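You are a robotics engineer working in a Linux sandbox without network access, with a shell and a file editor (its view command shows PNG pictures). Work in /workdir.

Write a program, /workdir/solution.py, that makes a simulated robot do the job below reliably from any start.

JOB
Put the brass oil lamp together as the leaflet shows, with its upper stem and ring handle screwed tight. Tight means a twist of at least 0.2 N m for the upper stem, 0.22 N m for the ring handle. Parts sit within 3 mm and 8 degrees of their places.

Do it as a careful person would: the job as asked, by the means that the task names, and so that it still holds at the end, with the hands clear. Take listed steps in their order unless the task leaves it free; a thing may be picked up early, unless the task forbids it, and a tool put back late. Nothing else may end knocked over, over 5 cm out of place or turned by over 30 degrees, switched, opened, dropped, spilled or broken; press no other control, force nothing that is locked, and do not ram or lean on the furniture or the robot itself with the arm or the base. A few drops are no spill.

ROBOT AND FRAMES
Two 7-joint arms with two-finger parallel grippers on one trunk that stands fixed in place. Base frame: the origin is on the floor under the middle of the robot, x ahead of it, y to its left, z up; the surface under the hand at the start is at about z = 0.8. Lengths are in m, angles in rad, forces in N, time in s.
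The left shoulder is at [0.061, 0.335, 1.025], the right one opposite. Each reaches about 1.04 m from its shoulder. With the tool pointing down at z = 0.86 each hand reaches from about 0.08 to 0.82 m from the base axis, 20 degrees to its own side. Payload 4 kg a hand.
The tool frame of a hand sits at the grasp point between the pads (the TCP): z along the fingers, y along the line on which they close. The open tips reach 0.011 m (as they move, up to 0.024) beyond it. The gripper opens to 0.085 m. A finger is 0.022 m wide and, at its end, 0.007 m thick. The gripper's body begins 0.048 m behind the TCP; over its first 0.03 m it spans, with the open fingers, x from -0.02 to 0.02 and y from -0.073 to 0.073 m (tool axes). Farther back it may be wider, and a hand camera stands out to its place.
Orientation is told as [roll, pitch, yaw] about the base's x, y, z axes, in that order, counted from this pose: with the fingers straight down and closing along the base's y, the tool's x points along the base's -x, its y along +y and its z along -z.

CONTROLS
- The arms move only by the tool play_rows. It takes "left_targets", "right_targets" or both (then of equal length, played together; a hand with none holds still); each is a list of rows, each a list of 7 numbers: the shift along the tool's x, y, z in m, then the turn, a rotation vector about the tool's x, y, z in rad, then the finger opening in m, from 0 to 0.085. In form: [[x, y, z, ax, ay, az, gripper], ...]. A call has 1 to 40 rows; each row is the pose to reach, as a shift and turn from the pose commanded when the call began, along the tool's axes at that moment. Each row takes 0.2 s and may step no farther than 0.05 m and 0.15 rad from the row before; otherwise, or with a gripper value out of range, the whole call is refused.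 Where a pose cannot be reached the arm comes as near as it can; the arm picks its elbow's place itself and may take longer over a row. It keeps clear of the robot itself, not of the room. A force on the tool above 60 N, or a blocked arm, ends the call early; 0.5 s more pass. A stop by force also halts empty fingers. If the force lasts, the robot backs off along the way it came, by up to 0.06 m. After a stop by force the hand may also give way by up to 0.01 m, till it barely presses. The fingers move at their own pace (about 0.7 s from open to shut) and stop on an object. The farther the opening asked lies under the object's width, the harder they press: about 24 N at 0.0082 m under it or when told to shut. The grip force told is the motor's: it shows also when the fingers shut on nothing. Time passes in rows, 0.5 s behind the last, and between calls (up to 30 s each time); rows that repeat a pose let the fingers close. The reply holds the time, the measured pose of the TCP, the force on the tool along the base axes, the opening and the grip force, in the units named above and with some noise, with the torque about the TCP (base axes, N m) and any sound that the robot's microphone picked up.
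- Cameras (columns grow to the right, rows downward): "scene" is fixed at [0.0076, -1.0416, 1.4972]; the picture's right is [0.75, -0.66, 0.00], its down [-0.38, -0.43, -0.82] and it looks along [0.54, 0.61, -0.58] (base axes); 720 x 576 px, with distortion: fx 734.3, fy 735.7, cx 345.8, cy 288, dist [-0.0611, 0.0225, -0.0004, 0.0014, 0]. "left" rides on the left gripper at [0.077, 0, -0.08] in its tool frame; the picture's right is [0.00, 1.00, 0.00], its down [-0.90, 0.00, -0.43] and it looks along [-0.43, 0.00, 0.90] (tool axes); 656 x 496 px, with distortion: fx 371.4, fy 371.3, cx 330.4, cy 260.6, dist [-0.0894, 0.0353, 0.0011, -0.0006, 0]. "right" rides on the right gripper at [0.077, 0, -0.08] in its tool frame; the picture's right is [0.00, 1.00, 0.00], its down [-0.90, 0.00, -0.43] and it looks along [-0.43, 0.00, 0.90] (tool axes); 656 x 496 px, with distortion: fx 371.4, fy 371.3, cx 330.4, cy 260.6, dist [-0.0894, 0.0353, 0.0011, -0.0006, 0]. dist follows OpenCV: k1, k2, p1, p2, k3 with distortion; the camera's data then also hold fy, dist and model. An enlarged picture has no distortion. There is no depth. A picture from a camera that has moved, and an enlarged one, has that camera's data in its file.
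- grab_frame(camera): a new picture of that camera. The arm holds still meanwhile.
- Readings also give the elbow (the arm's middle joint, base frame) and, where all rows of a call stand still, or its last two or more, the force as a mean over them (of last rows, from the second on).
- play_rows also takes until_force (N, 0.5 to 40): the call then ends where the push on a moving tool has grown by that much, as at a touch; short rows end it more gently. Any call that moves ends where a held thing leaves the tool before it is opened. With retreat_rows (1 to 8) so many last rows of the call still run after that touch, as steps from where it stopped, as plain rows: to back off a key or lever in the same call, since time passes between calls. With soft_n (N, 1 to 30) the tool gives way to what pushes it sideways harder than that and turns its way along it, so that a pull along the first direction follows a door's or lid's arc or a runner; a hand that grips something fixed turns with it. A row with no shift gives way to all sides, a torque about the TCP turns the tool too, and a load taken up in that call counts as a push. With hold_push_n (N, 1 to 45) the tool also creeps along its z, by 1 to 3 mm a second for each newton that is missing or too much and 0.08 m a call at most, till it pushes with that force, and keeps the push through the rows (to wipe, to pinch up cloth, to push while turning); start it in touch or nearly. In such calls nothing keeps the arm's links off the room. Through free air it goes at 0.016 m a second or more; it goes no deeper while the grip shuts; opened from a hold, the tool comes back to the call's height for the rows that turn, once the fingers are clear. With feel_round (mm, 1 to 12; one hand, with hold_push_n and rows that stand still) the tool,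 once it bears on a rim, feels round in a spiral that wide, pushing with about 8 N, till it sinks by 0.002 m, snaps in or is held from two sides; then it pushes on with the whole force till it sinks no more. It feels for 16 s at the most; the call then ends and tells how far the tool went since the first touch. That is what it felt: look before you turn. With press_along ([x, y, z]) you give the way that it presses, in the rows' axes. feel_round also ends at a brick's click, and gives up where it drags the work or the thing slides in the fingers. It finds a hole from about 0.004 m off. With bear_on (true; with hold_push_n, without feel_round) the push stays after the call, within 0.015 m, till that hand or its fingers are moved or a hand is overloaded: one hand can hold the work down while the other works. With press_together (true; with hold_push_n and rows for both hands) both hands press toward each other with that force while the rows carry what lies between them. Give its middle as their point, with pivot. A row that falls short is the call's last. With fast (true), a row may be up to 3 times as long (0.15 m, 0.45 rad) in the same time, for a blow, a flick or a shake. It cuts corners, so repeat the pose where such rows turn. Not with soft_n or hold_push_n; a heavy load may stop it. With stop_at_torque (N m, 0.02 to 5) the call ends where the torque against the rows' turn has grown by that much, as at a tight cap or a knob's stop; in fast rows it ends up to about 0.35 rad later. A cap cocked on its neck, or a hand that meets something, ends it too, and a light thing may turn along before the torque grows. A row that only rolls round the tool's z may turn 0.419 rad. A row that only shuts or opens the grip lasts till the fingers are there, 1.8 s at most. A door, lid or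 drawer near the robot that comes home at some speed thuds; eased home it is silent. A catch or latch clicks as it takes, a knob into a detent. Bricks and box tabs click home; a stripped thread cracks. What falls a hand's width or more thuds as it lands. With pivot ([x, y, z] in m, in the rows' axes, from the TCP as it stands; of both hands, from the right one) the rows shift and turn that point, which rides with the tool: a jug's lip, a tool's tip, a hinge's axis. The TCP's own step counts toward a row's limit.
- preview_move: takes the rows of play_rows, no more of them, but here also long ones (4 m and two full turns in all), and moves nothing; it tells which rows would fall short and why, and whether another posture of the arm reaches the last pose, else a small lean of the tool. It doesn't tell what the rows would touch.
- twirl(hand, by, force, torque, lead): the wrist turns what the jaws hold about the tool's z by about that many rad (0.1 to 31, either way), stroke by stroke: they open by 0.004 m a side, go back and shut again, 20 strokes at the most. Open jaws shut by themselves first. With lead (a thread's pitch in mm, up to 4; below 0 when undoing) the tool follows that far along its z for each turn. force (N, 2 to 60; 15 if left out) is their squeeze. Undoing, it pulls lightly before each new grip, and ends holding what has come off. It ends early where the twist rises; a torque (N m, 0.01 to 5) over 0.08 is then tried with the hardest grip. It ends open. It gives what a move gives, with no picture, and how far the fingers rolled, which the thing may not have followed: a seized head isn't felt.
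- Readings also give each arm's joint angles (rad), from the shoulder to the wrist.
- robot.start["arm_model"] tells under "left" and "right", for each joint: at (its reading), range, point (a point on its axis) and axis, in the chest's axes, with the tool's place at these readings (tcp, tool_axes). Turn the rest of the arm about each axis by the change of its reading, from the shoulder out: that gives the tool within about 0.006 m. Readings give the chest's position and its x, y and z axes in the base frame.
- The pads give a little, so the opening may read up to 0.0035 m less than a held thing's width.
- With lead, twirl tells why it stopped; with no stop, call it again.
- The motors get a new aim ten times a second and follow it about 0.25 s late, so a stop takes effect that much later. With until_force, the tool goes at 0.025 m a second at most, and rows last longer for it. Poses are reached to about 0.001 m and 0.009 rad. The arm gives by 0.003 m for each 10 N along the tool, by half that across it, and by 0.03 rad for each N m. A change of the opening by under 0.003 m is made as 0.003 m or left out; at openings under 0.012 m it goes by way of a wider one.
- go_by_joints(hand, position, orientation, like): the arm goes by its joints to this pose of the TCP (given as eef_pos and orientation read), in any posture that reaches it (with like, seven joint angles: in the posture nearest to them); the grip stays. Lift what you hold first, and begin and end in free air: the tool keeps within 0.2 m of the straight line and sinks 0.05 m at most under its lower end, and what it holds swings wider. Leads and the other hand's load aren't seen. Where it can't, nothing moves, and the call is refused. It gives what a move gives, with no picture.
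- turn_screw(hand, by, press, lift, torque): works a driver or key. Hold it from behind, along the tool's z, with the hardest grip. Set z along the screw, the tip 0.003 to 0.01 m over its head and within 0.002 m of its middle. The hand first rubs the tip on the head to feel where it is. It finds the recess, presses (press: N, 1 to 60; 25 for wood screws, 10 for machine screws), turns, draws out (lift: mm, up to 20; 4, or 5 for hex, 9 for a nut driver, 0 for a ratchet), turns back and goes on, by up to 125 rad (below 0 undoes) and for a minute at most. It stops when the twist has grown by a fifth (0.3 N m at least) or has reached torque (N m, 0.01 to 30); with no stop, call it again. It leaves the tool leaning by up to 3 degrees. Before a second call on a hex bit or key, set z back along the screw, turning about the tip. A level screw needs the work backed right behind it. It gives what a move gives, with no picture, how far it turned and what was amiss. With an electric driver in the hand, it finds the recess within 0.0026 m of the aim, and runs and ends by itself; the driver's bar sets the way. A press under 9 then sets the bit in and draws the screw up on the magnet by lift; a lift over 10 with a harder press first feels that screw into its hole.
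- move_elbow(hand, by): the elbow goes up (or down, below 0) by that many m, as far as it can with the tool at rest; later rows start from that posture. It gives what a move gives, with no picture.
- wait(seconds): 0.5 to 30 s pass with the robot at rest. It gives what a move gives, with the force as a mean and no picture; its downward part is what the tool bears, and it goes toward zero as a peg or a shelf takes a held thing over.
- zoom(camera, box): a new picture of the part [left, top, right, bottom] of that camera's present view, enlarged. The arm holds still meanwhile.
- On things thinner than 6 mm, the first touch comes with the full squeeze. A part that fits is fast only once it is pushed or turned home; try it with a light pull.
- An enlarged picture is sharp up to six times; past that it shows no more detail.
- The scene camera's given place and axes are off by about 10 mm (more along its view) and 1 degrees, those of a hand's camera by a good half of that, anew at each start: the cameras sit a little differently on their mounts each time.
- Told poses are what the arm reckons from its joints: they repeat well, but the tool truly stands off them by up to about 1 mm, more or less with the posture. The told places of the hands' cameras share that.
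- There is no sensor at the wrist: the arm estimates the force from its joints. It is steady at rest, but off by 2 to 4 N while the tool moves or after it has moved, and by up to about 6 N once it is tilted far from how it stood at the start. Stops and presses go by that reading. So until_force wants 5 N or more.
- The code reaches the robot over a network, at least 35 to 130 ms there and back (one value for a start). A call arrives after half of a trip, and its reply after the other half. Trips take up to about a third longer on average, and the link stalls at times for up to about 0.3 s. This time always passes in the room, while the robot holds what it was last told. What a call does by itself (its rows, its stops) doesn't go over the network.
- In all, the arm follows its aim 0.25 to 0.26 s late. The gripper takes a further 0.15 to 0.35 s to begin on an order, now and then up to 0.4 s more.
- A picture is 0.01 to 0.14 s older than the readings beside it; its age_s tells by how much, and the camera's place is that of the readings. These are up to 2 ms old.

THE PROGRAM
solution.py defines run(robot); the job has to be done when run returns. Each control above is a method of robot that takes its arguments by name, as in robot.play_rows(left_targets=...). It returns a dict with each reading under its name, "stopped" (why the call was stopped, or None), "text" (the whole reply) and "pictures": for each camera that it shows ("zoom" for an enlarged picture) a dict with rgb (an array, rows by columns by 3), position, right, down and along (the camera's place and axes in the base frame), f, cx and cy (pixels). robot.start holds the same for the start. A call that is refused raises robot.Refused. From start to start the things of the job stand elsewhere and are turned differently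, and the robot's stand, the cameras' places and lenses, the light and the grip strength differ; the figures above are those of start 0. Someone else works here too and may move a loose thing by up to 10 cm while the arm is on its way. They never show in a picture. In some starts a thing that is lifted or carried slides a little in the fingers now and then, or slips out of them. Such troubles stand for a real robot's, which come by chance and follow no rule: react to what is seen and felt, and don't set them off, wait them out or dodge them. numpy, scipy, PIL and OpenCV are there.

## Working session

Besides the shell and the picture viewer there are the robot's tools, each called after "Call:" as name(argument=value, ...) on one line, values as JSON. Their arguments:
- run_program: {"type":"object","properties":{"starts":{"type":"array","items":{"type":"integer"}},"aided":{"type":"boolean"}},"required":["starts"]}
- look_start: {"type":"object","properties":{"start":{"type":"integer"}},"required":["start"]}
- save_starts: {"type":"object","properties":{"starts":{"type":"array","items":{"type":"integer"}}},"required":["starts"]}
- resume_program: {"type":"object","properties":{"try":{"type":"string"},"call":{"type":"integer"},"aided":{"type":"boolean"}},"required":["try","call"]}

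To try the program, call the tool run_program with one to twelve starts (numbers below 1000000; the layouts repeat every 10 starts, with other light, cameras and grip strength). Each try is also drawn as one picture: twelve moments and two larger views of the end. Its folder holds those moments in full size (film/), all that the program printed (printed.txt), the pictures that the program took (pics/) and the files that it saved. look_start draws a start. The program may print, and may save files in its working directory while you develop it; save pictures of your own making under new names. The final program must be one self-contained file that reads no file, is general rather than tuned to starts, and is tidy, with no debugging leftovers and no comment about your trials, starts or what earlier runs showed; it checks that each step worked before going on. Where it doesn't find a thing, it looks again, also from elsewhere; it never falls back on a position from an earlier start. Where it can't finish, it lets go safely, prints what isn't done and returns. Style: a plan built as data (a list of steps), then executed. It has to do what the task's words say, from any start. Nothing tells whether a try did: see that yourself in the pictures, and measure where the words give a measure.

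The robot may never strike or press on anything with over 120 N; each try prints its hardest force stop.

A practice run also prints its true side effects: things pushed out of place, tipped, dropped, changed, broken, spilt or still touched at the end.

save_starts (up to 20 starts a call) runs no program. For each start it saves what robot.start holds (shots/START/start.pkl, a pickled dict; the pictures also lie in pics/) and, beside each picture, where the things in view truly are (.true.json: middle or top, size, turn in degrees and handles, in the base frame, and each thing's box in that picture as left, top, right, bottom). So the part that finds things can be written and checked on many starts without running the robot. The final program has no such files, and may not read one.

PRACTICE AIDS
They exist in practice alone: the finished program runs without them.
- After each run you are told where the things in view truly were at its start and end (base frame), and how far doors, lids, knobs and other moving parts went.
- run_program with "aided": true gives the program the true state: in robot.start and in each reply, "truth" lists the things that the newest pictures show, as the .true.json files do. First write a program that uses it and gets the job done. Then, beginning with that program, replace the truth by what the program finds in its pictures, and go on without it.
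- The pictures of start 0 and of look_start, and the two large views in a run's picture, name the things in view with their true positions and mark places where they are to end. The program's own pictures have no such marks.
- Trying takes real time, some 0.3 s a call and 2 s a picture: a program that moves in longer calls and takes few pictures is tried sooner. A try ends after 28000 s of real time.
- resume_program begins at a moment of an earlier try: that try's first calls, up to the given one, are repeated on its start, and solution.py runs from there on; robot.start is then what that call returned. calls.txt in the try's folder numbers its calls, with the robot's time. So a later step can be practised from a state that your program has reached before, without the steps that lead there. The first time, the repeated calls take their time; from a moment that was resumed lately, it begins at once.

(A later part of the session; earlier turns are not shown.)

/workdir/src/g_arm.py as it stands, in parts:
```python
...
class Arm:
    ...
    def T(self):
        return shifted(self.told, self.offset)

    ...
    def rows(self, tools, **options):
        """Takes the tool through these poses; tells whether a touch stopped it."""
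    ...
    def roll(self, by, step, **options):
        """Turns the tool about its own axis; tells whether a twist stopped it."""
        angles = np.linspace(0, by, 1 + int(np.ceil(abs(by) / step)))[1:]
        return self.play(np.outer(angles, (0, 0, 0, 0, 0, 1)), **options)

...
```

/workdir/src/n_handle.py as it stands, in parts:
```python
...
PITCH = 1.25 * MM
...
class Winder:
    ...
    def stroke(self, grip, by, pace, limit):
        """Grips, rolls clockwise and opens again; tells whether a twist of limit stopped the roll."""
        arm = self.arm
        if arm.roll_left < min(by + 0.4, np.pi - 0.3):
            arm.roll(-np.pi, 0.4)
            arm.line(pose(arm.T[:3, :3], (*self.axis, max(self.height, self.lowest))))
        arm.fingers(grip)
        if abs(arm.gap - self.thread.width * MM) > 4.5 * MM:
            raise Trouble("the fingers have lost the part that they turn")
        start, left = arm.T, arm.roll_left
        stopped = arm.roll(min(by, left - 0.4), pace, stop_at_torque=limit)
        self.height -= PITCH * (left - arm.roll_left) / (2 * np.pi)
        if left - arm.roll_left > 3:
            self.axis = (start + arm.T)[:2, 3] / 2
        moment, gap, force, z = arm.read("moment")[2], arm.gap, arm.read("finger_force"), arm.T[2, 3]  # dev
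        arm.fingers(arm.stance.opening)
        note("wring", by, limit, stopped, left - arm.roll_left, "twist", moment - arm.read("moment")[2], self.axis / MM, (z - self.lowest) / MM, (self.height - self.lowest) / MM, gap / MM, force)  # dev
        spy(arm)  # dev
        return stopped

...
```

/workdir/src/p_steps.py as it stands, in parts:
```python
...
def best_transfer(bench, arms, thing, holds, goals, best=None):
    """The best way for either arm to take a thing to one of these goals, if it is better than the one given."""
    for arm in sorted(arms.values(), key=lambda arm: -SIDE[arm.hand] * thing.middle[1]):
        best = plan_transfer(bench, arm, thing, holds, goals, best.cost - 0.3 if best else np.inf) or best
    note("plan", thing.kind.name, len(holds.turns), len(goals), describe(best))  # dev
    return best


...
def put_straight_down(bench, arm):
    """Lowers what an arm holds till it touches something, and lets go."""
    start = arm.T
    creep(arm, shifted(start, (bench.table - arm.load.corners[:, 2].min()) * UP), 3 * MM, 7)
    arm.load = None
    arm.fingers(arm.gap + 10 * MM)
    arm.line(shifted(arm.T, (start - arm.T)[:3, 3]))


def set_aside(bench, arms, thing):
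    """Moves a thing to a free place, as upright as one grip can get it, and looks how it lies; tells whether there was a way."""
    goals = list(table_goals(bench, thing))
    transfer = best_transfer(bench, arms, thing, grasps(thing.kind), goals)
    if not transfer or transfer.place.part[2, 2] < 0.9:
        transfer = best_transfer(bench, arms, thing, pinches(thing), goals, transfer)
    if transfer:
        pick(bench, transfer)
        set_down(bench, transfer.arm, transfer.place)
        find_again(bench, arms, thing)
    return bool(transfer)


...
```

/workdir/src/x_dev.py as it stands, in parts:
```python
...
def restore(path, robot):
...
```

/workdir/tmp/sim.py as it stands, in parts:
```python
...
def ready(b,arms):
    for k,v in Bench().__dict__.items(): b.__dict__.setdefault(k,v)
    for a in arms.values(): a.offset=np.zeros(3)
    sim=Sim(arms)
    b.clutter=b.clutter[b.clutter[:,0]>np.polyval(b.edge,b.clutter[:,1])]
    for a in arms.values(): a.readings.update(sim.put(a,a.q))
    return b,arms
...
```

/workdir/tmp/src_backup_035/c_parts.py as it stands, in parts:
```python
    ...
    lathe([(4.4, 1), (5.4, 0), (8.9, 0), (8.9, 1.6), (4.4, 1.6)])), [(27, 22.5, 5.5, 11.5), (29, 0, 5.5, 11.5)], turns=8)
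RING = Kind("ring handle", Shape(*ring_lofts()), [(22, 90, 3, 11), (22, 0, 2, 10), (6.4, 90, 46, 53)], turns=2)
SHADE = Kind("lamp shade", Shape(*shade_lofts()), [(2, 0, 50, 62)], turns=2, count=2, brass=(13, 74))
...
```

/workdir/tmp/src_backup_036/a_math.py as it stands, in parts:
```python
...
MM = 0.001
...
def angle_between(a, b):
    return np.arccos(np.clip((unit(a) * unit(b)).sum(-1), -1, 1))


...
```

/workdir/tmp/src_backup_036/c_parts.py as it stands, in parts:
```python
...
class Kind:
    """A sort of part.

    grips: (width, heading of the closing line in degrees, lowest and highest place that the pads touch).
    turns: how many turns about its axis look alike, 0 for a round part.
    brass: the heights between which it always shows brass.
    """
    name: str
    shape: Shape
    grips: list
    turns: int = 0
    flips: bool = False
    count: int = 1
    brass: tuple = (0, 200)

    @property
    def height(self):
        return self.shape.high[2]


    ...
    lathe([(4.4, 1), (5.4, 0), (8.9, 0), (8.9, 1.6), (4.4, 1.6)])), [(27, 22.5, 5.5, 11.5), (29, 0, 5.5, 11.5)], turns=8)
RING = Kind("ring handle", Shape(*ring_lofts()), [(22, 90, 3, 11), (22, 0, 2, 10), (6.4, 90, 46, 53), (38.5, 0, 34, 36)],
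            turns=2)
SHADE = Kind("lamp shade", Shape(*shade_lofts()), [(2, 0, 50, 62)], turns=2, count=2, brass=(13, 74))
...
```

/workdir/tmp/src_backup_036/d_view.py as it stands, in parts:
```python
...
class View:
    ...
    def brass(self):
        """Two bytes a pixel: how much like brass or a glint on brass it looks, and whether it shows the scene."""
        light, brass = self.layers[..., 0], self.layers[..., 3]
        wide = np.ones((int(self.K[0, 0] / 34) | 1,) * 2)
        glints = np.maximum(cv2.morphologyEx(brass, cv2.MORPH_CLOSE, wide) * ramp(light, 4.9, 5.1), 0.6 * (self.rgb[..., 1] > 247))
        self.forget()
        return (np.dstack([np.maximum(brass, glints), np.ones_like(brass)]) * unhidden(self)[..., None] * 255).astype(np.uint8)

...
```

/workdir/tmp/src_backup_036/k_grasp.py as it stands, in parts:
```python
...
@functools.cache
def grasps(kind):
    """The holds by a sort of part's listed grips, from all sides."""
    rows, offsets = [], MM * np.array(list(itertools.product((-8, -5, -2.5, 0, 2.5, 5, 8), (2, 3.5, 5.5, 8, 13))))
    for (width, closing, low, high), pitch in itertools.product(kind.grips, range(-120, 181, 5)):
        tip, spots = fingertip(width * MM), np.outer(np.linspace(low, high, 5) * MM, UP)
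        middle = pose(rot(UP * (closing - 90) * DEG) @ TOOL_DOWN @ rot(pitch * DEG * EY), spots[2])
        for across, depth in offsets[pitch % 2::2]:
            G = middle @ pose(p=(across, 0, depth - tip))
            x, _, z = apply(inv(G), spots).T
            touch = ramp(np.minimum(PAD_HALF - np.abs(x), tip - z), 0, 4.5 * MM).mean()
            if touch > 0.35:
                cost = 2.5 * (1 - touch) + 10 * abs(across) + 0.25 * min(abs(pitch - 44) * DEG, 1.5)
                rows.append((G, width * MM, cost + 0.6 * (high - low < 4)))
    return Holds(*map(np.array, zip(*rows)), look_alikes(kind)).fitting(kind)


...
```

View /workdir/runs/046_start51/film.png

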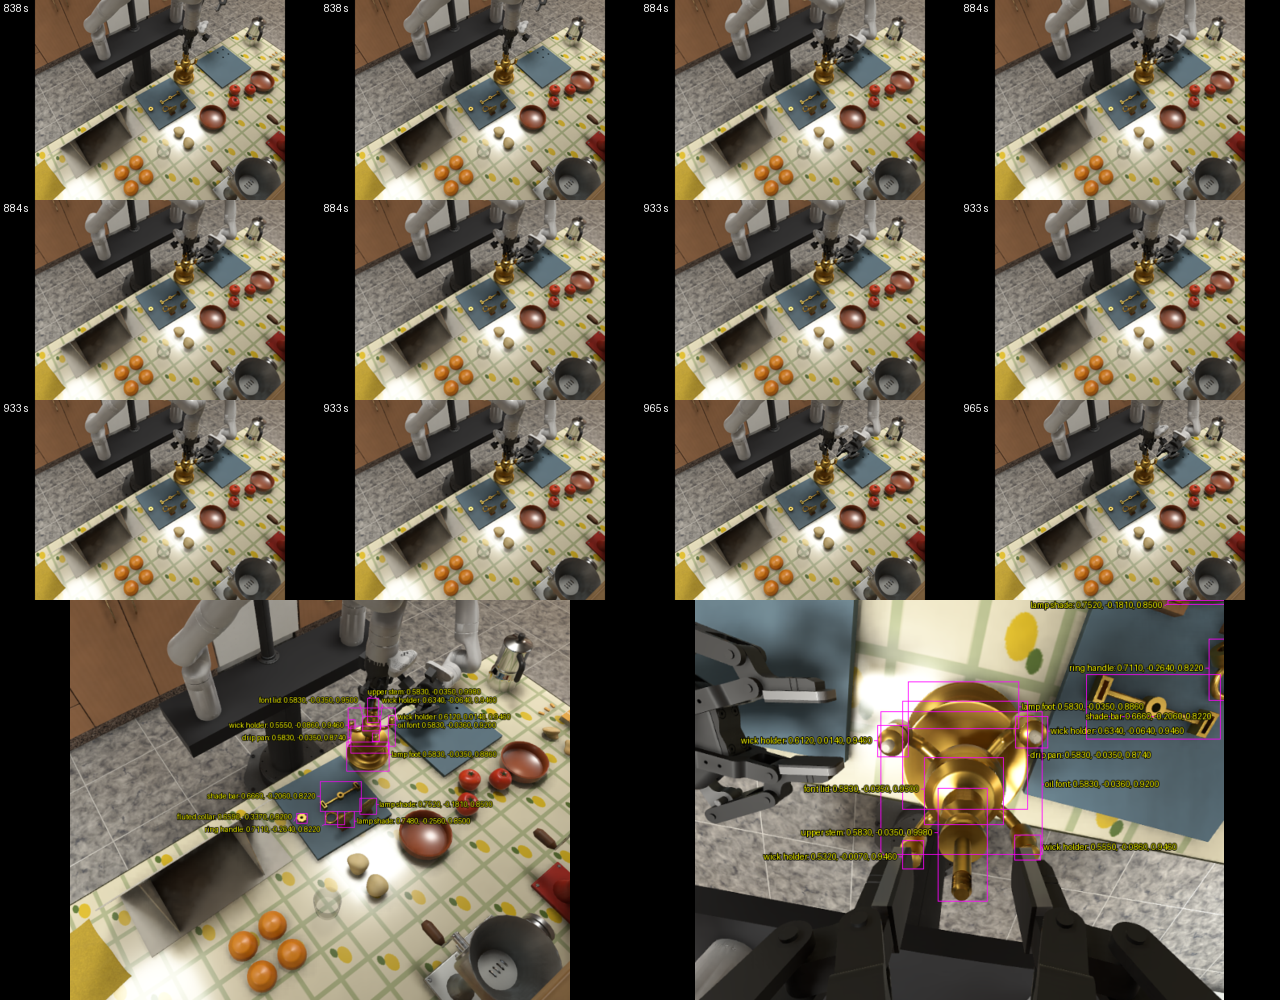

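```bash
cd /workdir && cat > tmp/e1.py <<'EOF'
from tmp.ed import *
sub('n_handle', '''        start, left = arm.T, arm.roll_left
        stopped = arm.roll(min(by, left - 0.4), pace, stop_at_torque=limit)
        self.height -= PITCH * (left - arm.roll_left) / (2 * np.pi)
        if left - arm.roll_left > 3:
''', '''        start = arm.T
        stopped = arm.roll(min(by, arm.roll_left - 0.4), pace, stop_at_torque=limit)
        turned = angle_between(start[:3, 0], arm.T[:3, 0])
        self.height -= PITCH * turned / (2 * np.pi)
        if turned > 2.4:
''')
sub('n_handle', 'stopped, left - arm.roll_left, "twist"', 'stopped, turned, "twist"')
EOF
python3 -m tmp.e1
for s in 50 51 52 53 54 55 56 57 58 59; do echo == $s; grep -E "plan (ring|shade bar|lamp shade)" runs/036_start$s/log.txt | sed 's/cpu[0-9]* //' | cut -c1-150 | head -7; done; cat tmp/all.sh tmp/sim.py
```

```text
== 50
# 537 plan shade bar 2 1 right 2.34 w20 | tilt 5 az 28 camz 0.08 open 38 c 0.45 | tilt 5 az 54 camz 0.09 open 38 c 1.12
# 585 plan ring handle 2 1 right 3.28 w38 | tilt 6 az 80 camz -0.11 open 56 c 1.53 | tilt 95 az 60 camz 1.00 open 56 c 0.71
# 695 plan lamp shade 2 1 right 0.75 w2 | tilt 5 az 89 camz -0.09 open 20 c 0.17 | tilt 5 az 126 camz -0.09 open 20 c 0.37
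# 718 plan lamp shade 2 1 None
# 718 plan lamp shade 2 4 right 0.58 w2 | tilt 5 az -90 camz 0.09 open 20 c 0.17 | tilt 5 az 0 camz 0.09 open 20 c 0.25
# 739 plan lamp shade 2 1 None
# 739 plan lamp shade 2 4 right 1.35 w2 | tilt 40 az -0 camz 0.64 open 20 c 0.66 | tilt 40 az 75 camz 0.64 open 20 c 0.64
== 51
== 52
# 146 plan shade bar 2 3 left 3.75 w20 | tilt 0 az -127 camz 0.00 open 38 c 0.41 | tilt 0 az 0 camz 0.00 open 38 c 2.52
# 639 plan shade bar 2 1 left 2.43 w20 | tilt 20 az 0 camz 0.34 open 38 c 0.38 | tilt 20 az -25 camz 0.34 open 38 c 0.91
# 693 plan ring handle 2 1 right 3.95 w38 | tilt 21 az 87 camz -0.36 open 44 c 2.09 | tilt 80 az 75 camz 0.98 open 56 c 0.29
# 801 plan lamp shade 2 1 right 0.49 w2 | tilt 35 az 90 camz 0.57 open 20 c 0.28 | tilt 35 az 41 camz 0.57 open 20 c 0.14
# 829 plan lamp shade 2 1 right 0.51 w2 | tilt 35 az 90 camz 0.57 open 20 c 0.41 | tilt 35 az 42 camz 0.57 open 20 c 0.05
== 53
== 54
# 541 plan shade bar 2 1 right 2.35 w20 | tilt 10 az 2 camz 0.18 open 38 c 0.50 | tilt 10 az 45 camz 0.17 open 38 c 0.66
# 594 plan ring handle 2 1 right 2.99 w38 | tilt 21 az -45 camz -0.37 open 56 c 1.14 | tilt 80 az 75 camz 0.98 open 56 c 0.31
== 55
# 759 plan shade bar 2 1 right 2.62 w20 | tilt 25 az 81 camz 0.42 open 38 c 0.64 | tilt 25 az 42 camz 0.42 open 38 c 0.73
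# 810 plan ring handle 2 1 right 0.28 w6 | tilt 25 az 90 camz 0.42 open 24 c 0.17 | tilt 25 az 60 camz 0.42 open 24 c 0.03
# 894 plan lamp shade 2 1 left 0.50 w2 | tilt 40 az -90 camz 0.64 open 20 c 0.21 | tilt 40 az -53 camz 0.64 open 20 c 0.21
# 918 plan lamp shade 2 1 left 0.34 w2 | tilt 35 az -90 camz 0.57 open 20 c 0.19 | tilt 35 az -53 camz 0.57 open 20 c 0.11
== 56
# 683 plan shade bar 2 1 left 3.90 w20 | tilt 30 az -78 camz 0.50 open 26 c 1.84 | tilt 30 az -83 camz 0.50 open 38 c 0.60
# 742 plan ring handle 2 1 right 3.16 w38 | tilt 7 az -2 camz -0.11 open 56 c 1.66 | tilt 95 az 60 camz 1.00 open 56 c 0.40
# 838 plan lamp shade 2 1 right 2.15 w2 | tilt 25 az 90 camz 0.42 open 20 c 0.35 | tilt 25 az -6 camz 0.42 open 20 c 1.68
# 866 plan lamp shade 2 1 right 0.63 w2 | tilt 35 az 90 camz 0.57 open 20 c 0.26 | tilt 35 az -6 camz 0.57 open 20 c 0.25
== 57
# 614 plan shade bar 2 1 right 2.09 w20 | tilt 10 az 8 camz 0.18 open 38 c 0.21 | tilt 10 az 45 camz 0.17 open 38 c 0.68
# 737 plan ring handle 2 1 None
# 737 plan ring handle 2 4 right 7.02 w22 | tilt 29 az 55 camz 0.02 open 40 c 0.37 | tilt 19 az 28 camz 0.32 open 40 c 5.76
# 737 plan ring handle 1 4 right 7.02 w22 | tilt 29 az 55 camz 0.02 open 40 c 0.37 | tilt 19 az 28 camz 0.32 open 40 c 5.76
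# 760 plan ring handle 2 1 right 2.90 w38 | tilt 11 az -133 camz -0.19 open 56 c 0.86 | tilt 90 az 75 camz 1.00 open 56 c 0.46
# 878 plan lamp shade 2 1 right 0.66 w2 | tilt 35 az 90 camz 0.57 open 20 c 0.37 | tilt 35 az 106 camz 0.57 open 20 c 0.25
# 904 plan lamp shade 2 1 None
== 58
# 628 plan shade bar 2 1 right 2.61 w20 | tilt 35 az 84 camz 0.57 open 38 c 0.72 | tilt 35 az 64 camz 0.57 open 38 c 0.76
# 682 plan ring handle 2 1 right 3.05 w38 | tilt 11 az 13 camz -0.20 open 56 c 1.20 | tilt 90 az 60 camz 1.00 open 56 c 0.24
# 793 plan lamp shade 2 1 left 0.69 w2 | tilt 45 az -90 camz 0.71 open 20 c 0.38 | tilt 45 az -54 camz 0.71 open 20 c 0.26
# 820 plan lamp shade 2 1 None
# 820 plan lamp shade 2 4 right 0.86 w2 | tilt 25 az 90 camz 0.42 open 20 c 0.37 | tilt 25 az 30 camz 0.42 open 20 c 0.38
# 847 plan lamp shade 2 1 None
# 847 plan lamp shade 2 4 right 1.45 w2 | tilt 10 az -149 camz -0.17 open 20 c 0.17 | tilt 10 az -75 camz -0.17 open 20 c 1.02
== 59
# 564 plan shade bar 2 1 None
# 564 plan shade bar 2 4 None
# 564 plan shade bar 1 4 right 3.70 w20 | tilt 5 az 53 camz 0.09 open 31 c 1.19 | tilt 5 az 27 camz 0.09 open 38 c 0.78
# 598 plan shade bar 2 1 right 2.22 w20 | tilt 25 az 60 camz 0.42 open 38 c 0.33 | tilt 25 az 57 camz 0.42 open 38 c 0.65
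# 711 plan ring handle 2 1 right 3.67 w38 | tilt 11 az -95 camz -0.20 open 50 c 1.60 | tilt 90 az 75 camz 1.00 open 56 c 0.50
# 811 plan lamp shade 2 1 right 1.17 w2 | tilt 35 az 90 camz 0.57 open 20 c 0.26 | tilt 35 az 132 camz 0.57 open 20 c 0.87
# 838 plan lamp shade 2 1 left 0.43 w2 | tilt 45 az -90 camz 0.71 open 20 c 0.25 | tilt 45 az -48 camz 0.71 open 20 c 0.18
#!/bin/bash
cd /workdir; export OMP_NUM_THREADS=1 OPENBLAS_NUM_THREADS=1
(python3 -m tmp.sim ${1:-01234} $3 > tmp/a.txt 2>&1 & python3 -m tmp.sim ${2:-56789} $3 > tmp/b.txt 2>&1; wait); cat tmp/a.txt tmp/b.txt
"""planner-only run of the whole plan with perfect sight"""
from dev import *
import dev
from tmp.fake import FakeRobot
class Sim(FakeRobot):
    width=0.0
    def play_rows(self,**k):
        h='left' if 'left_targets' in k else 'right'
        r=super().play_rows(**k)
        r[h+'_finger_gap']=max(r[h+'_finger_gap'],self.width if r[h+'_finger_gap']<1e-6 else 0)
        r[h+'_finger_force']=30;r[h+'_moment']=np.zeros(3);r[h+'_force']=np.zeros(3)
        return r
def fake_fit(guesses,*a,**k):
    for g in guesses: g.shown=g.borne=np.array([0.1])
    return np.zeros(3)
def fake_home(self):
    self.arm.robot.width=self.thread.width*MM
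    for _ in range(2): self.stroke(0.0,np.pi,0.08,0.3)
    return True
real_pick=dev.pick
def fake_pick(bench,transfer):
    transfer.arm.robot.width=transfer.width
    return real_pick(bench,transfer)
dev.fit=fake_fit;dev.pick=fake_pick;dev.zoom_on=lambda *a,**k:None;dev.fingers_in=lambda v:[];dev.sight=lambda *a:0.0
dev.check_seats=lambda *a:None;dev.checkpoint=lambda *a:None;dev.spy=lambda a:None;dev.Winder.wind_home=fake_home
dev.find_again=lambda *a:None;dev.Arm.zoom=lambda *a:None
LOG=[]
def lognote(*w):
    if w[0] in ('plan','SETBACK','screw','spot','aside'): LOG.append(' '.join(map(dev._fmt,w)))
dev.note=lognote
def load(L):
    b,arms=restore('tmp/benches/state_0000_%d.pkl'%L,None)
    if b.missing:
        for t in truth(L):
            if KIND[t['name']] in b.missing:
                b.add(truth_thing(t));b.clutter=b.clutter[cKDTree(apply(b.things[-1].T,b.things[-1].kind.shape.cloud(.004))).query(b.clutter)[0]>.025]
    return ready(b,arms)
def ready(b,arms):
    for k,v in Bench().__dict__.items(): b.__dict__.setdefault(k,v)
    for a in arms.values(): a.offset=np.zeros(3)
    sim=Sim(arms)
    b.clutter=b.clutter[b.clutter[:,0]>np.polyval(b.edge,b.clutter[:,1])]
    for a in arms.values(): a.readings.update(sim.put(a,a.q))
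    return b,arms
def go(b,arms):
    LOG.clear();t=time.process_time()
    try:
        with contextlib.redirect_stdout(None): dev.carry_out(b,arms)
        res='ok'
    except Trouble as e: res='FAIL %s: %s'%(dev.next_step(b),e)
    return res,time.process_time()-t
if __name__=='__main__':
    dev.checkpoint=lambda name,st: dev._P(open("tmp/benches/state_0000_%d%s.pkl"%(L,name),"wb")).dump(st)
    dev.Recorder=Sim;Sim.count=0
    for L in map(int,sys.argv[1]):
        b,arms=load(L);res,t=go(b,arms)
        plans=[l for l in LOG if l.startswith('plan')]
        print(L,res,'cpu %.0f'%t,'calls',arms['left'].robot.n,'plans',len(plans),'setbacks',sum(l.startswith('SETB') for l in LOG),flush=True)
        if sys.argv[2:]: print('\n'.join('   '+l for l in LOG if sys.argv[2] in l))
```

```bash
cd /workdir && cat > tmp/e1.py <<'EOF'
from tmp.ed import *
sub('c_parts', '''[(22, 90, 3, 11), (22, 0, 2, 10), (6.4, 90, 46, 53), (38.5, 0, 34, 36)],
            turns=2)''', '''[(22, 90, 3, 11), (22, 0, 2, 10), (6.4, 90, 46, 53)], turns=2)''')
EOF
python3 -m tmp.e1; cat > tmp/t41.py <<'EOF'
"""planner-only run from a saved state of batch 036: t41 CHECKPOINT pattern starts..."""
from tmp.sim import *
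import tmp.sim as S
dev.Recorder=Sim;Sim.count=0
for s in sys.argv[3:]:
    f=glob.glob(f'runs/{s if "_" in s else "036_start"+s}/state_*_{sys.argv[1]}.pkl')
    if not f: continue
    b,arms=ready(*restore(sorted(f)[-1],None));res,t=go(b,arms)
    print(s,res,'cpu %.0f'%t,'setbacks',sum(l.startswith('SETB') for l in LOG),flush=True)
    print('\n'.join('   '+l for l in LOG if any(p in l for p in sys.argv[2].split('|'))))
EOF
export OMP_NUM_THREADS=1 OPENBLAS_NUM_THREADS=1; (python3 -m tmp.t41 s13 'plan ring|SETB' 50 52 54 55 > tmp/a.txt 2>&1 & python3 -m tmp.t41 s13 'plan ring|SETB' 56 57 58 59 > tmp/b.txt 2>&1; wait); cat tmp/a.txt tmp/b.txt
```

```text
50 ok cpu 34 setbacks 1
   plan ring handle 2 1 None
   plan ring handle 2 4 right 6.36 w22 | tilt 6 az 80 camz -0.11 open 40 c 0.25 | tilt 6 az -79 camz -0.11 open 40 c 5.47
   plan ring handle 1 4 right 6.36 w22 | tilt 6 az 80 camz -0.11 open 40 c 0.25 | tilt 6 az -79 camz -0.11 open 40 c 5.47
   plan ring handle 2 1 None
   plan ring handle 2 4 right 7.26 w22 | tilt 41 az -87 camz -0.66 open 40 c 0.69 | tilt 41 az -87 camz -0.66 open 40 c 6.00
   plan ring handle 1 4 right 7.26 w22 | tilt 41 az -87 camz -0.66 open 40 c 0.69 | tilt 41 az -87 camz -0.66 open 40 c 6.00
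   plan ring handle 2 1 None
   plan ring handle 2 4 right 6.76 w22 | tilt 16 az -85 camz 0.28 open 40 c 0.44 | tilt 16 az 5 camz 0.28 open 40 c 5.62
   plan ring handle 1 4 right 6.76 w22 | tilt 16 az -85 camz 0.28 open 40 c 0.44 | tilt 16 az 5 camz 0.28 open 40 c 5.62
   plan ring handle 2 1 None
   plan ring handle 2 4 right 6.62 w22 | tilt 14 az 177 camz -0.24 open 40 c 0.23 | tilt 14 az 162 camz -0.24 open 40 c 5.54
   plan ring handle 1 4 right 6.62 w22 | tilt 14 az 177 camz -0.24 open 40 c 0.23 | tilt 14 az 162 camz -0.24 open 40 c 5.54
   SETBACK mount the ring handle there is no way to bring the ring handle to its place
   plan ring handle 2 1 None
   plan ring handle 2 4 right 7.08 w22 | tilt 14 az 162 camz -0.24 open 40 c 0.16 | tilt 14 az 162 camz -0.24 open 40 c 5.47
   plan ring handle 1 4 right 5.79 w38 | tilt 32 az -19 camz -0.53 open 56 c 1.99 | tilt 69 az -56 camz 0.93 open 56 c 0.41
   plan ring handle 2 1 right 0.51 w6 | tilt 25 az 30 camz 0.42 open 24 c 0.22 | tilt 25 az 45 camz 0.42 open 24 c 0.20
52 ok cpu 7 setbacks 0
   plan ring handle 2 1 None
   plan ring handle 2 4 right 7.10 w22 | tilt 6 az 89 camz -0.11 open 40 c 0.93 | tilt 6 az -139 camz -0.11 open 40 c 5.55
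   plan ring handle 1 4 right 5.53 w38 | tilt 61 az 64 camz 0.87 open 56 c 1.63 | tilt 46 az 87 camz -0.62 open 56 c 0.42
   plan ring handle 2 1 right 0.40 w6 | tilt 20 az -30 camz 0.34 open 24 c 0.18 | tilt 20 az 30 camz 0.34 open 24 c 0.11
54 ok cpu 6 setbacks 0
   plan ring handle 2 1 right 3.44 w22 | tilt 66 az -46 camz 0.92 open 40 c 0.34 | tilt 35 az -0 camz -0.57 open 40 c 0.95
55 ok cpu 1 setbacks 0
   plan ring handle 2 1 right 0.28 w6 | tilt 25 az 90 camz 0.42 open 24 c 0.17 | tilt 25 az 60 camz 0.42 open 24 c 0.03
56 ok cpu 9 setbacks 0
   plan ring handle 2 1 None
   plan ring handle 2 4 right 7.34 w22 | tilt 7 az -2 camz 0.11 open 40 c 0.96 | tilt 6 az 26 camz 0.11 open 40 c 5.66
   plan ring handle 1 4 right 5.60 w38 | tilt 65 az -17 camz 0.91 open 56 c 2.25 | tilt 39 az -71 camz -0.59 open 56 c 0.32
   plan ring handle 2 1 right 0.37 w6 | tilt 25 az -0 camz 0.42 open 24 c 0.17 | tilt 25 az 60 camz 0.42 open 24 c 0.12
57 ok cpu 50 setbacks 1
   plan ring handle 2 1 None
   plan ring handle 2 4 right 7.02 w22 | tilt 29 az 55 camz 0.02 open 40 c 0.37 | tilt 19 az 28 camz 0.32 open 40 c 5.76
   plan ring handle 1 4 right 7.02 w22 | tilt 29 az 55 camz 0.02 open 40 c 0.37 | tilt 19 az 28 camz 0.32 open 40 c 5.76
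   plan ring handle 2 1 None
   plan ring handle 2 4 right 6.59 w22 | tilt 16 az -145 camz -0.28 open 40 c 0.31 | tilt 16 az -145 camz -0.28 open 40 c 5.71
   plan ring handle 1 4 right 6.59 w22 | tilt 16 az -145 camz -0.28 open 40 c 0.31 | tilt 16 az -145 camz -0.28 open 40 c 5.71
   plan ring handle 2 1 None
   plan ring handle 2 4 right 6.75 w22 | tilt 4 az 16 camz -0.07 open 40 c 0.50 | tilt 4 az -149 camz -0.07 open 40 c 5.45
   plan ring handle 1 4 right 6.75 w22 | tilt 4 az 16 camz -0.07 open 40 c 0.50 | tilt 4 az -149 camz -0.07 open 40 c 5.45
   plan ring handle 2 1 None
   plan ring handle 2 4 right 7.54 w22 | tilt 26 az 49 camz 0.44 open 40 c 0.73 | tilt 26 az 49 camz 0.44 open 40 c 6.14
   plan ring handle 1 4 right 5.40 w38 | tilt 38 az 58 camz -0.61 open 56 c 1.09 | tilt 64 az -52 camz 0.88 open 56 c 0.51
   SETBACK mount the ring handle there is no way to bring the ring handle to its place
   plan ring handle 2 1 right 0.47 w6 | tilt 30 az 45 camz 0.50 open 24 c 0.21 | tilt 30 az 45 camz 0.50 open 24 c 0.20
58 ok cpu 8 setbacks 0
   plan ring handle 2 1 right 3.98 w22 | tilt 66 az 13 camz 0.92 open 40 c 0.72 | tilt 35 az 30 camz -0.57 open 40 c 1.12
59 ok cpu 26 setbacks 1
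   plan ring handle 2 1 None
   plan ring handle 2 4 right 6.25 w22 | tilt 6 az -95 camz -0.11 open 40 c 0.12 | tilt 6 az -94 camz -0.11 open 40 c 5.50
   plan ring handle 1 4 right 6.25 w22 | tilt 6 az -95 camz -0.11 open 40 c 0.12 | tilt 6 az -94 camz -0.11 open 40 c 5.50
   plan ring handle 2 1 None
   plan ring handle 2 4 right 6.54 w22 | tilt 6 az -94 camz 0.11 open 40 c 0.44 | tilt 6 az 26 camz 0.11 open 40 c 5.38
   plan ring handle 1 4 right 6.54 w22 | tilt 6 az -94 camz 0.11 open 40 c 0.44 | tilt 6 az 26 camz 0.11 open 40 c 5.38
   plan ring handle 2 1 None
   plan ring handle 2 4 right 6.69 w22 | tilt 6 az 26 camz 0.11 open 40 c 0.03 | tilt 6 az 26 camz 0.11 open 40 c 5.34
   plan ring handle 1 4 right 6.69 w22 | tilt 6 az 26 camz 0.11 open 40 c 0.03 | tilt 6 az 26 camz 0.11 open 40 c 5.34
   plan ring handle 2 1 None
   plan ring handle 2 4 right 8.05 w22 | tilt 41 az 18 camz -0.66 open 40 c 1.30 | tilt 41 az -72 camz -0.66 open 40 c 6.02
   plan ring handle 1 4 right 6.51 w38 | tilt 45 az 33 camz -0.71 open 56 c 2.14 | tilt 58 az -58 camz 0.81 open 56 c 0.44
   SETBACK mount the ring handle there is no way to bring the ring handle to its place
   plan ring handle 2 1 right 0.60 w6 | tilt 25 az 45 camz 0.42 open 24 c 0.30 | tilt 25 az 60 camz 0.42 open 24 c 0.21
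```

```bash
cd /workdir && cat > tmp/e1.py <<'EOF'
from tmp.ed import *
sub('c_parts', '''[(22, 90, 3, 11), (22, 0, 2, 10), (6.4, 90, 46, 53)], turns=2)''', '''[(22, 90, 3, 11), (22, 0, 2, 10), (6.4, 90, 46, 53)], turns=2,
            rough_grips=((38.5, 0, 34, 36),))''')
sub('c_parts', '''    brass: the heights between which it always shows brass.
''', '''    brass: the heights between which it always shows brass.
    rough_grips: further grips, good enough to shift it but not to mount it.
''')
sub('c_parts', '''    brass: tuple = (0, 200)
''', '''    brass: tuple = (0, 200)
    rough_grips: tuple = ()
''')
sub('k_grasp', '''def grasps(kind):
    """The holds by a sort of part's listed grips, from all sides."""
''', '''def grasps(kind, rough=False):
    """The holds by a sort of part's listed grips, from all sides."""
''')
sub('k_grasp', '''in itertools.product(kind.grips, range(-120, 181, 5)):''', '''in itertools.product([*kind.grips, *kind.rough_grips * rough], range(-120, 181, 5)):''')
sub('k_grasp', '''                rows.append((G, width * MM, cost + 0.6 * (high - low < 4)))''', '''                rows.append((G, width * MM, cost))''')
sub('p_steps', '''    transfer = best_transfer(bench, arms, thing, grasps(thing.kind), goals)''', '''    transfer = best_transfer(bench, arms, thing, grasps(thing.kind, rough=True), goals)''')
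EOF
python3 -m tmp.e1; export OMP_NUM_THREADS=1 OPENBLAS_NUM_THREADS=1; (python3 -m tmp.t41 s13 'plan ring|plan lamp|SETB' 50 52 54 55 > tmp/a.txt 2>&1 & python3 -m tmp.t41 s13 'plan ring|plan lamp|SETB' 56 57 58 59 > tmp/b.txt 2>&1; wait); cat tmp/a.txt tmp/b.txt; cat src/f_chain.py
```

```text
50 ok cpu 16 setbacks 0
   plan ring handle 2 1 None
   plan ring handle 2 4 right 6.36 w22 | tilt 6 az 80 camz -0.11 open 40 c 0.25 | tilt 6 az -79 camz -0.11 open 40 c 5.47
   plan ring handle 1 4 right 6.36 w22 | tilt 6 az 80 camz -0.11 open 40 c 0.25 | tilt 6 az -79 camz -0.11 open 40 c 5.47
   plan ring handle 2 1 None
   plan ring handle 2 4 right 3.52 w38 | tilt 36 az -87 camz -0.59 open 56 c 1.78 | tilt 65 az -60 camz 0.91 open 56 c 0.36
   plan ring handle 2 1 right 0.51 w6 | tilt 25 az 30 camz 0.42 open 24 c 0.22 | tilt 25 az 45 camz 0.42 open 24 c 0.20
   plan lamp shade 2 1 right 0.67 w2 | tilt 15 az 89 camz 0.26 open 20 c 0.24 | tilt 15 az -36 camz 0.26 open 20 c 0.29
   plan lamp shade 2 1 right 1.74 w2 | tilt 25 az 90 camz 0.42 open 20 c 0.24 | tilt 25 az -36 camz 0.42 open 20 c 1.33
52 ok cpu 18 setbacks 0
   plan ring handle 2 1 None
   plan ring handle 2 4 right 4.35 w38 | tilt 26 az 87 camz -0.44 open 44 c 2.58 | tilt 75 az -30 camz 0.97 open 56 c 0.75
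   plan ring handle 2 1 right 0.49 w6 | tilt 35 az 60 camz 0.57 open 24 c 0.25 | tilt 35 az 45 camz 0.57 open 24 c 0.20
   plan lamp shade 2 1 right 0.56 w2 | tilt 35 az 90 camz 0.57 open 20 c 0.32 | tilt 35 az 65 camz 0.57 open 20 c 0.20
   plan lamp shade 2 1 right 0.50 w2 | tilt 35 az 90 camz 0.57 open 20 c 0.39 | tilt 35 az 65 camz 0.57 open 20 c 0.07
54 ok cpu 6 setbacks 0
   plan ring handle 2 1 right 3.44 w22 | tilt 66 az -46 camz 0.92 open 40 c 0.34 | tilt 35 az -0 camz -0.57 open 40 c 0.95
   plan lamp shade 2 1 right 0.99 w2 | tilt 15 az 90 camz 0.26 open 20 c 0.54 | tilt 15 az -45 camz 0.26 open 20 c 0.28
   plan lamp shade 2 1 right 1.53 w2 | tilt 30 az 90 camz 0.50 open 20 c 0.37 | tilt 30 az -45 camz 0.50 open 20 c 1.00
55 ok cpu 1 setbacks 0
   plan ring handle 2 1 right 0.28 w6 | tilt 25 az 90 camz 0.42 open 24 c 0.17 | tilt 25 az 60 camz 0.42 open 24 c 0.03
   plan lamp shade 2 1 left 0.57 w2 | tilt 40 az -90 camz 0.64 open 20 c 0.22 | tilt 40 az -48 camz 0.64 open 20 c 0.22
   plan lamp shade 2 1 left 0.40 w2 | tilt 35 az -90 camz 0.57 open 20 c 0.24 | tilt 35 az -48 camz 0.57 open 20 c 0.12
56 ok cpu 11 setbacks 0
   plan ring handle 2 1 None
   plan ring handle 2 4 right 7.34 w22 | tilt 7 az -2 camz 0.11 open 40 c 0.96 | tilt 6 az 26 camz 0.11 open 40 c 5.66
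   plan ring handle 1 4 right 5.60 w38 | tilt 65 az -17 camz 0.91 open 56 c 2.25 | tilt 39 az -71 camz -0.59 open 56 c 0.32
   plan ring handle 2 1 right 0.37 w6 | tilt 25 az -0 camz 0.42 open 24 c 0.17 | tilt 25 az 60 camz 0.42 open 24 c 0.12
   plan lamp shade 2 1 right 1.40 w2 | tilt 25 az 90 camz 0.42 open 20 c 0.35 | tilt 25 az 7 camz 0.42 open 20 c 0.91
   plan lamp shade 2 1 right 0.61 w2 | tilt 35 az 90 camz 0.57 open 20 c 0.27 | tilt 35 az 7 camz 0.57 open 20 c 0.26
57 ok cpu 35 setbacks 0
   plan ring handle 2 1 None
   plan ring handle 2 4 right 7.02 w22 | tilt 29 az 55 camz 0.02 open 40 c 0.37 | tilt 19 az 28 camz 0.32 open 40 c 5.76
   plan ring handle 1 4 right 7.02 w22 | tilt 29 az 55 camz 0.02 open 40 c 0.37 | tilt 19 az 28 camz 0.32 open 40 c 5.76
   plan ring handle 2 1 None
   plan ring handle 2 4 right 4.47 w38 | tilt 26 az -146 camz -0.44 open 56 c 1.71 | tilt 75 az -30 camz 0.97 open 56 c 0.84
   plan ring handle 2 1 right 0.52 w6 | tilt 35 az 60 camz 0.57 open 24 c 0.28 | tilt 35 az 45 camz 0.57 open 24 c 0.20
   plan lamp shade 2 1 right 1.39 w2 | tilt 25 az 90 camz 0.42 open 20 c 0.49 | tilt 25 az -50 camz 0.42 open 20 c 0.74
   plan lamp shade 2 1 None
   plan lamp shade 2 4 right 1.12 w2 | tilt 25 az 90 camz 0.42 open 20 c 0.54 | tilt 25 az 15 camz 0.42 open 20 c 0.41
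   plan lamp shade 2 1 None
   plan lamp shade 2 4 right 0.67 w2 | tilt 10 az -165 camz -0.17 open 20 c 0.15 | tilt 10 az 150 camz -0.17 open 20 c 0.26
   plan lamp shade 2 1 left 1.98 w2 | tilt 70 az -30 camz 0.94 open 20 c 1.58 | tilt 70 az -50 camz 0.94 open 20 c 0.25
58 ok cpu 8 setbacks 0
   plan ring handle 2 1 right 3.98 w22 | tilt 66 az 13 camz 0.92 open 40 c 0.72 | tilt 35 az 30 camz -0.57 open 40 c 1.12
   plan lamp shade 2 1 left 0.76 w2 | tilt 45 az -90 camz 0.71 open 20 c 0.37 | tilt 45 az -26 camz 0.71 open 20 c 0.25
   plan lamp shade 2 1 None
   plan lamp shade 2 4 right 0.87 w2 | tilt 25 az 90 camz 0.42 open 20 c 0.37 | tilt 25 az 30 camz 0.42 open 20 c 0.38
   plan lamp shade 2 1 None
   plan lamp shade 2 4 right 0.73 w2 | tilt 10 az -150 camz -0.17 open 20 c 0.20 | tilt 10 az -90 camz -0.17 open 20 c 0.27
   plan lamp shade 2 1 left 0.67 w2 | tilt 30 az -90 camz 0.50 open 20 c 0.42 | tilt 30 az -26 camz 0.50 open 20 c 0.17
59 ok cpu 11 setbacks 0
   plan ring handle 2 1 None
   plan ring handle 2 4 right 6.25 w22 | tilt 6 az -95 camz -0.11 open 40 c 0.12 | tilt 6 az -94 camz -0.11 open 40 c 5.50
   plan ring handle 1 4 right 6.25 w22 | tilt 6 az -95 camz -0.11 open 40 c 0.12 | tilt 6 az -94 camz -0.11 open 40 c 5.50
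   plan ring handle 2 1 None
   plan ring handle 2 4 right 3.64 w38 | tilt 36 az -102 camz -0.59 open 56 c 1.82 | tilt 65 az -45 camz 0.91 open 56 c 0.44
   plan ring handle 2 1 right 0.59 w6 | tilt 25 az 45 camz 0.42 open 24 c 0.30 | tilt 25 az 60 camz 0.42 open 24 c 0.21
   plan lamp shade 2 1 right 1.46 w2 | tilt 5 az 88 camz 0.09 open 20 c 0.23 | tilt 5 az -33 camz 0.09 open 20 c 1.05
   plan lamp shade 2 1 left 0.50 w2 | tilt 40 az -90 camz 0.64 open 20 c 0.25 | tilt 40 az -33 camz 0.64 open 20 c 0.15


# ---------------------------------------------------------------- an arm's kinematics

def euler_zyz(R):
    """Both sets of z-y-z angles of rotations, along a new next to last axis."""
    a, c = np.arctan2(R[..., 1, 2], R[..., 0, 2]), np.arctan2(R[..., 2, 1], -R[..., 2, 0])
    b = np.arccos(np.clip(R[..., 2, 2], -1, 1))
    return np.stack([np.stack([a, b, c], -1), np.stack([a + np.pi, -b, c + np.pi], -1)], -2)


class Chain:
    """Seven joints: a shoulder and a wrist of three each, with an elbow between."""
    SWIVELS = np.linspace(-0.6, 1.2, 7)

    def __init__(self, model, chest, side):
        T = np.eye(4)
        axes, points = [], []
        for axis, point, angle in zip(unit(model["axis"]), np.array(model["point"]), model["at"]):
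            axes.append(T[:3, :3] @ axis)
            points.append(apply(T, point))
            T = T @ pose(p=point) @ pose(rot(-angle * axis)) @ pose(p=-point)
        self.home = T @ pose(rot(rotvec(np.array(model["tool_axes"]).T)), model["tcp"])
        self.axes, self.points, self.chest, self.side = np.array(axes), np.array(points), chest, side
        self.limit = np.array(model["range"])
        self.upper, self.fore, self.hand = np.diff([*self.points[[1, 3, 5], 2], self.home[2, 3]])
        self.shoulder = np.array([*self.points[0, :2], self.points[1, 2]])

    def forward(self, q):
        """Tool poses, joint axes and points on them for a stack of postures."""
        R, t = np.tile(self.chest[:3, :3], (len(q), 1, 1)), np.tile(self.chest[:3, 3], (len(q), 1))
        turns = rot((q[..., None] * self.axes).reshape(-1, 3)).reshape(-1, 7, 3, 3)
        axes, points = np.empty((2, len(q), 7, 3))
        for j in range(7):
            axes[:, j], points[:, j] = R @ self.axes[j], R @ self.points[j] + t
            R = R @ turns[:, j]
            t = points[:, j] - R @ self.points[j]
        return pose(R, t) @ self.home, axes, points

    def strain(self, q):
        """How awkward postures are; endless beyond the joints' ranges."""
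        spare = np.minimum(q - self.limit[:, 0], self.limit[:, 1] - q)
        cost = (ramp(spare, 0.7, 0.1) ** 2).sum(-1) + 0.4 * ramp(np.abs(q[..., 5]), 0.4, 0.1)
        cost += 0.03 * (q[..., [0, 2, 4, 6]] ** 2).sum(-1)
        return np.where((spare > (0.1, 0.1, 0.1, 0.22, 0.1, 0.1, 0.1)).all(-1), cost, np.inf)

    def crowding(self, elbow, wrist):
        """A cost for an elbow or wrist, in the chest's frame, that comes near the trunk or over to the other arm's side."""
        near = np.maximum(ramp(elbow[..., 1] * self.side, 0.27, 0.15) * ramp(elbow[..., 0], 0.38, 0.28),
                          ramp(wrist[..., 1] * self.side, 0.34, 0.24) * ramp(wrist[..., 0], 0.28, 0.19))
        near = np.maximum(near, ramp(wrist[..., 1] * self.side, -0.03, -0.22))
        return np.where(near < 1, 2 * near ** 2, np.inf)

    def postures(self, tools):
        """For each tool pose, postures that reach it to a few mm, and how awkward each is."""
        T = inv(self.chest) @ tools
        wrist = T[:, :3, 3] - self.hand * T[:, :3, 2] - self.shoulder
        along = unit(wrist)[:, None]
        bend = np.arccos(np.clip(((wrist ** 2).sum(1) - self.upper ** 2 - self.fore ** 2) / (2 * self.upper * self.fore), -1, 1))
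        lift = np.arctan2(self.fore * np.sin(bend), self.upper + self.fore * np.cos(bend))[:, None, None]
        above = unit(UP - along * along[..., 2:])
        out = np.cos(self.SWIVELS)[:, None] * above + np.sin(self.SWIVELS)[:, None] * self.side * np.cross(above, along)
        z, y = np.cos(lift) * along + np.sin(lift) * out, np.cross(out, along)
        upper = np.stack([np.cross(y, z), y, z], -1)
        fore = upper @ rot(np.outer(bend, EY))[:, None]
        q = np.empty((len(T), len(self.SWIVELS), 2, 2, 7))
        q[..., :3], q[..., 3] = euler_zyz(upper)[:, :, :, None], bend[:, None, None, None]
        q[..., 4:] = euler_zyz(np.swapaxes(fore, -1, -2) @ (T[:, :3, :3] @ self.home[:3, :3].T)[:, None])[:, :, None]
        q = wrap(q * np.sign(self.axes.sum(1)))
        crowded = self.crowding(self.shoulder + self.upper * z, (self.shoulder + wrist)[:, None])
        cost = self.strain(q) + (0.35 * (self.SWIVELS - 0.3) ** 2 + crowded)[..., None, None]
        return q.reshape(len(T), -1, 7), cost.reshape(len(T), -1)

    def follow(self, q, tools):
        """The postures that take the tool through these poses with least motion, or None if it falls short."""
        path = []
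        for goal in tools:
            for _ in range(14):
                (T,), (axes,), (points,) = self.forward(q[None])
                error = np.r_[goal[:3, 3] - T[:3, 3], 0.3 * rotvec(goal[:3, :3] @ T[:3, :3].T)]
                if np.linalg.norm(error) < 0.3 * MM:
                    break
                J = np.c_[np.cross(axes, T[:3, 3] - points), 0.3 * axes].T
                step = J.T @ np.linalg.solve(J @ J.T + 5e-5 * np.eye(6), error)
                q = q + step * min(1, 0.3 / np.abs(step).max())
            else:
                return None
            if (q < self.limit[:, 0] + 0.04).any() or (q > self.limit[:, 1] - 0.04).any():
                return None
            path.append(q)

    def spine(self, q):
        """Points along the upper arm and the forearm for a stack of postures."""
        shoulder, elbow, wrist = np.moveaxis(self.forward(q)[2][:, [1, 3, 5], None], 1, 0)
        share = np.linspace(0, 1, 8)[:, None]
        return np.concatenate([shoulder + (elbow - shoulder) * share[3:], elbow + (wrist - elbow) * share[1:]], 1)
```

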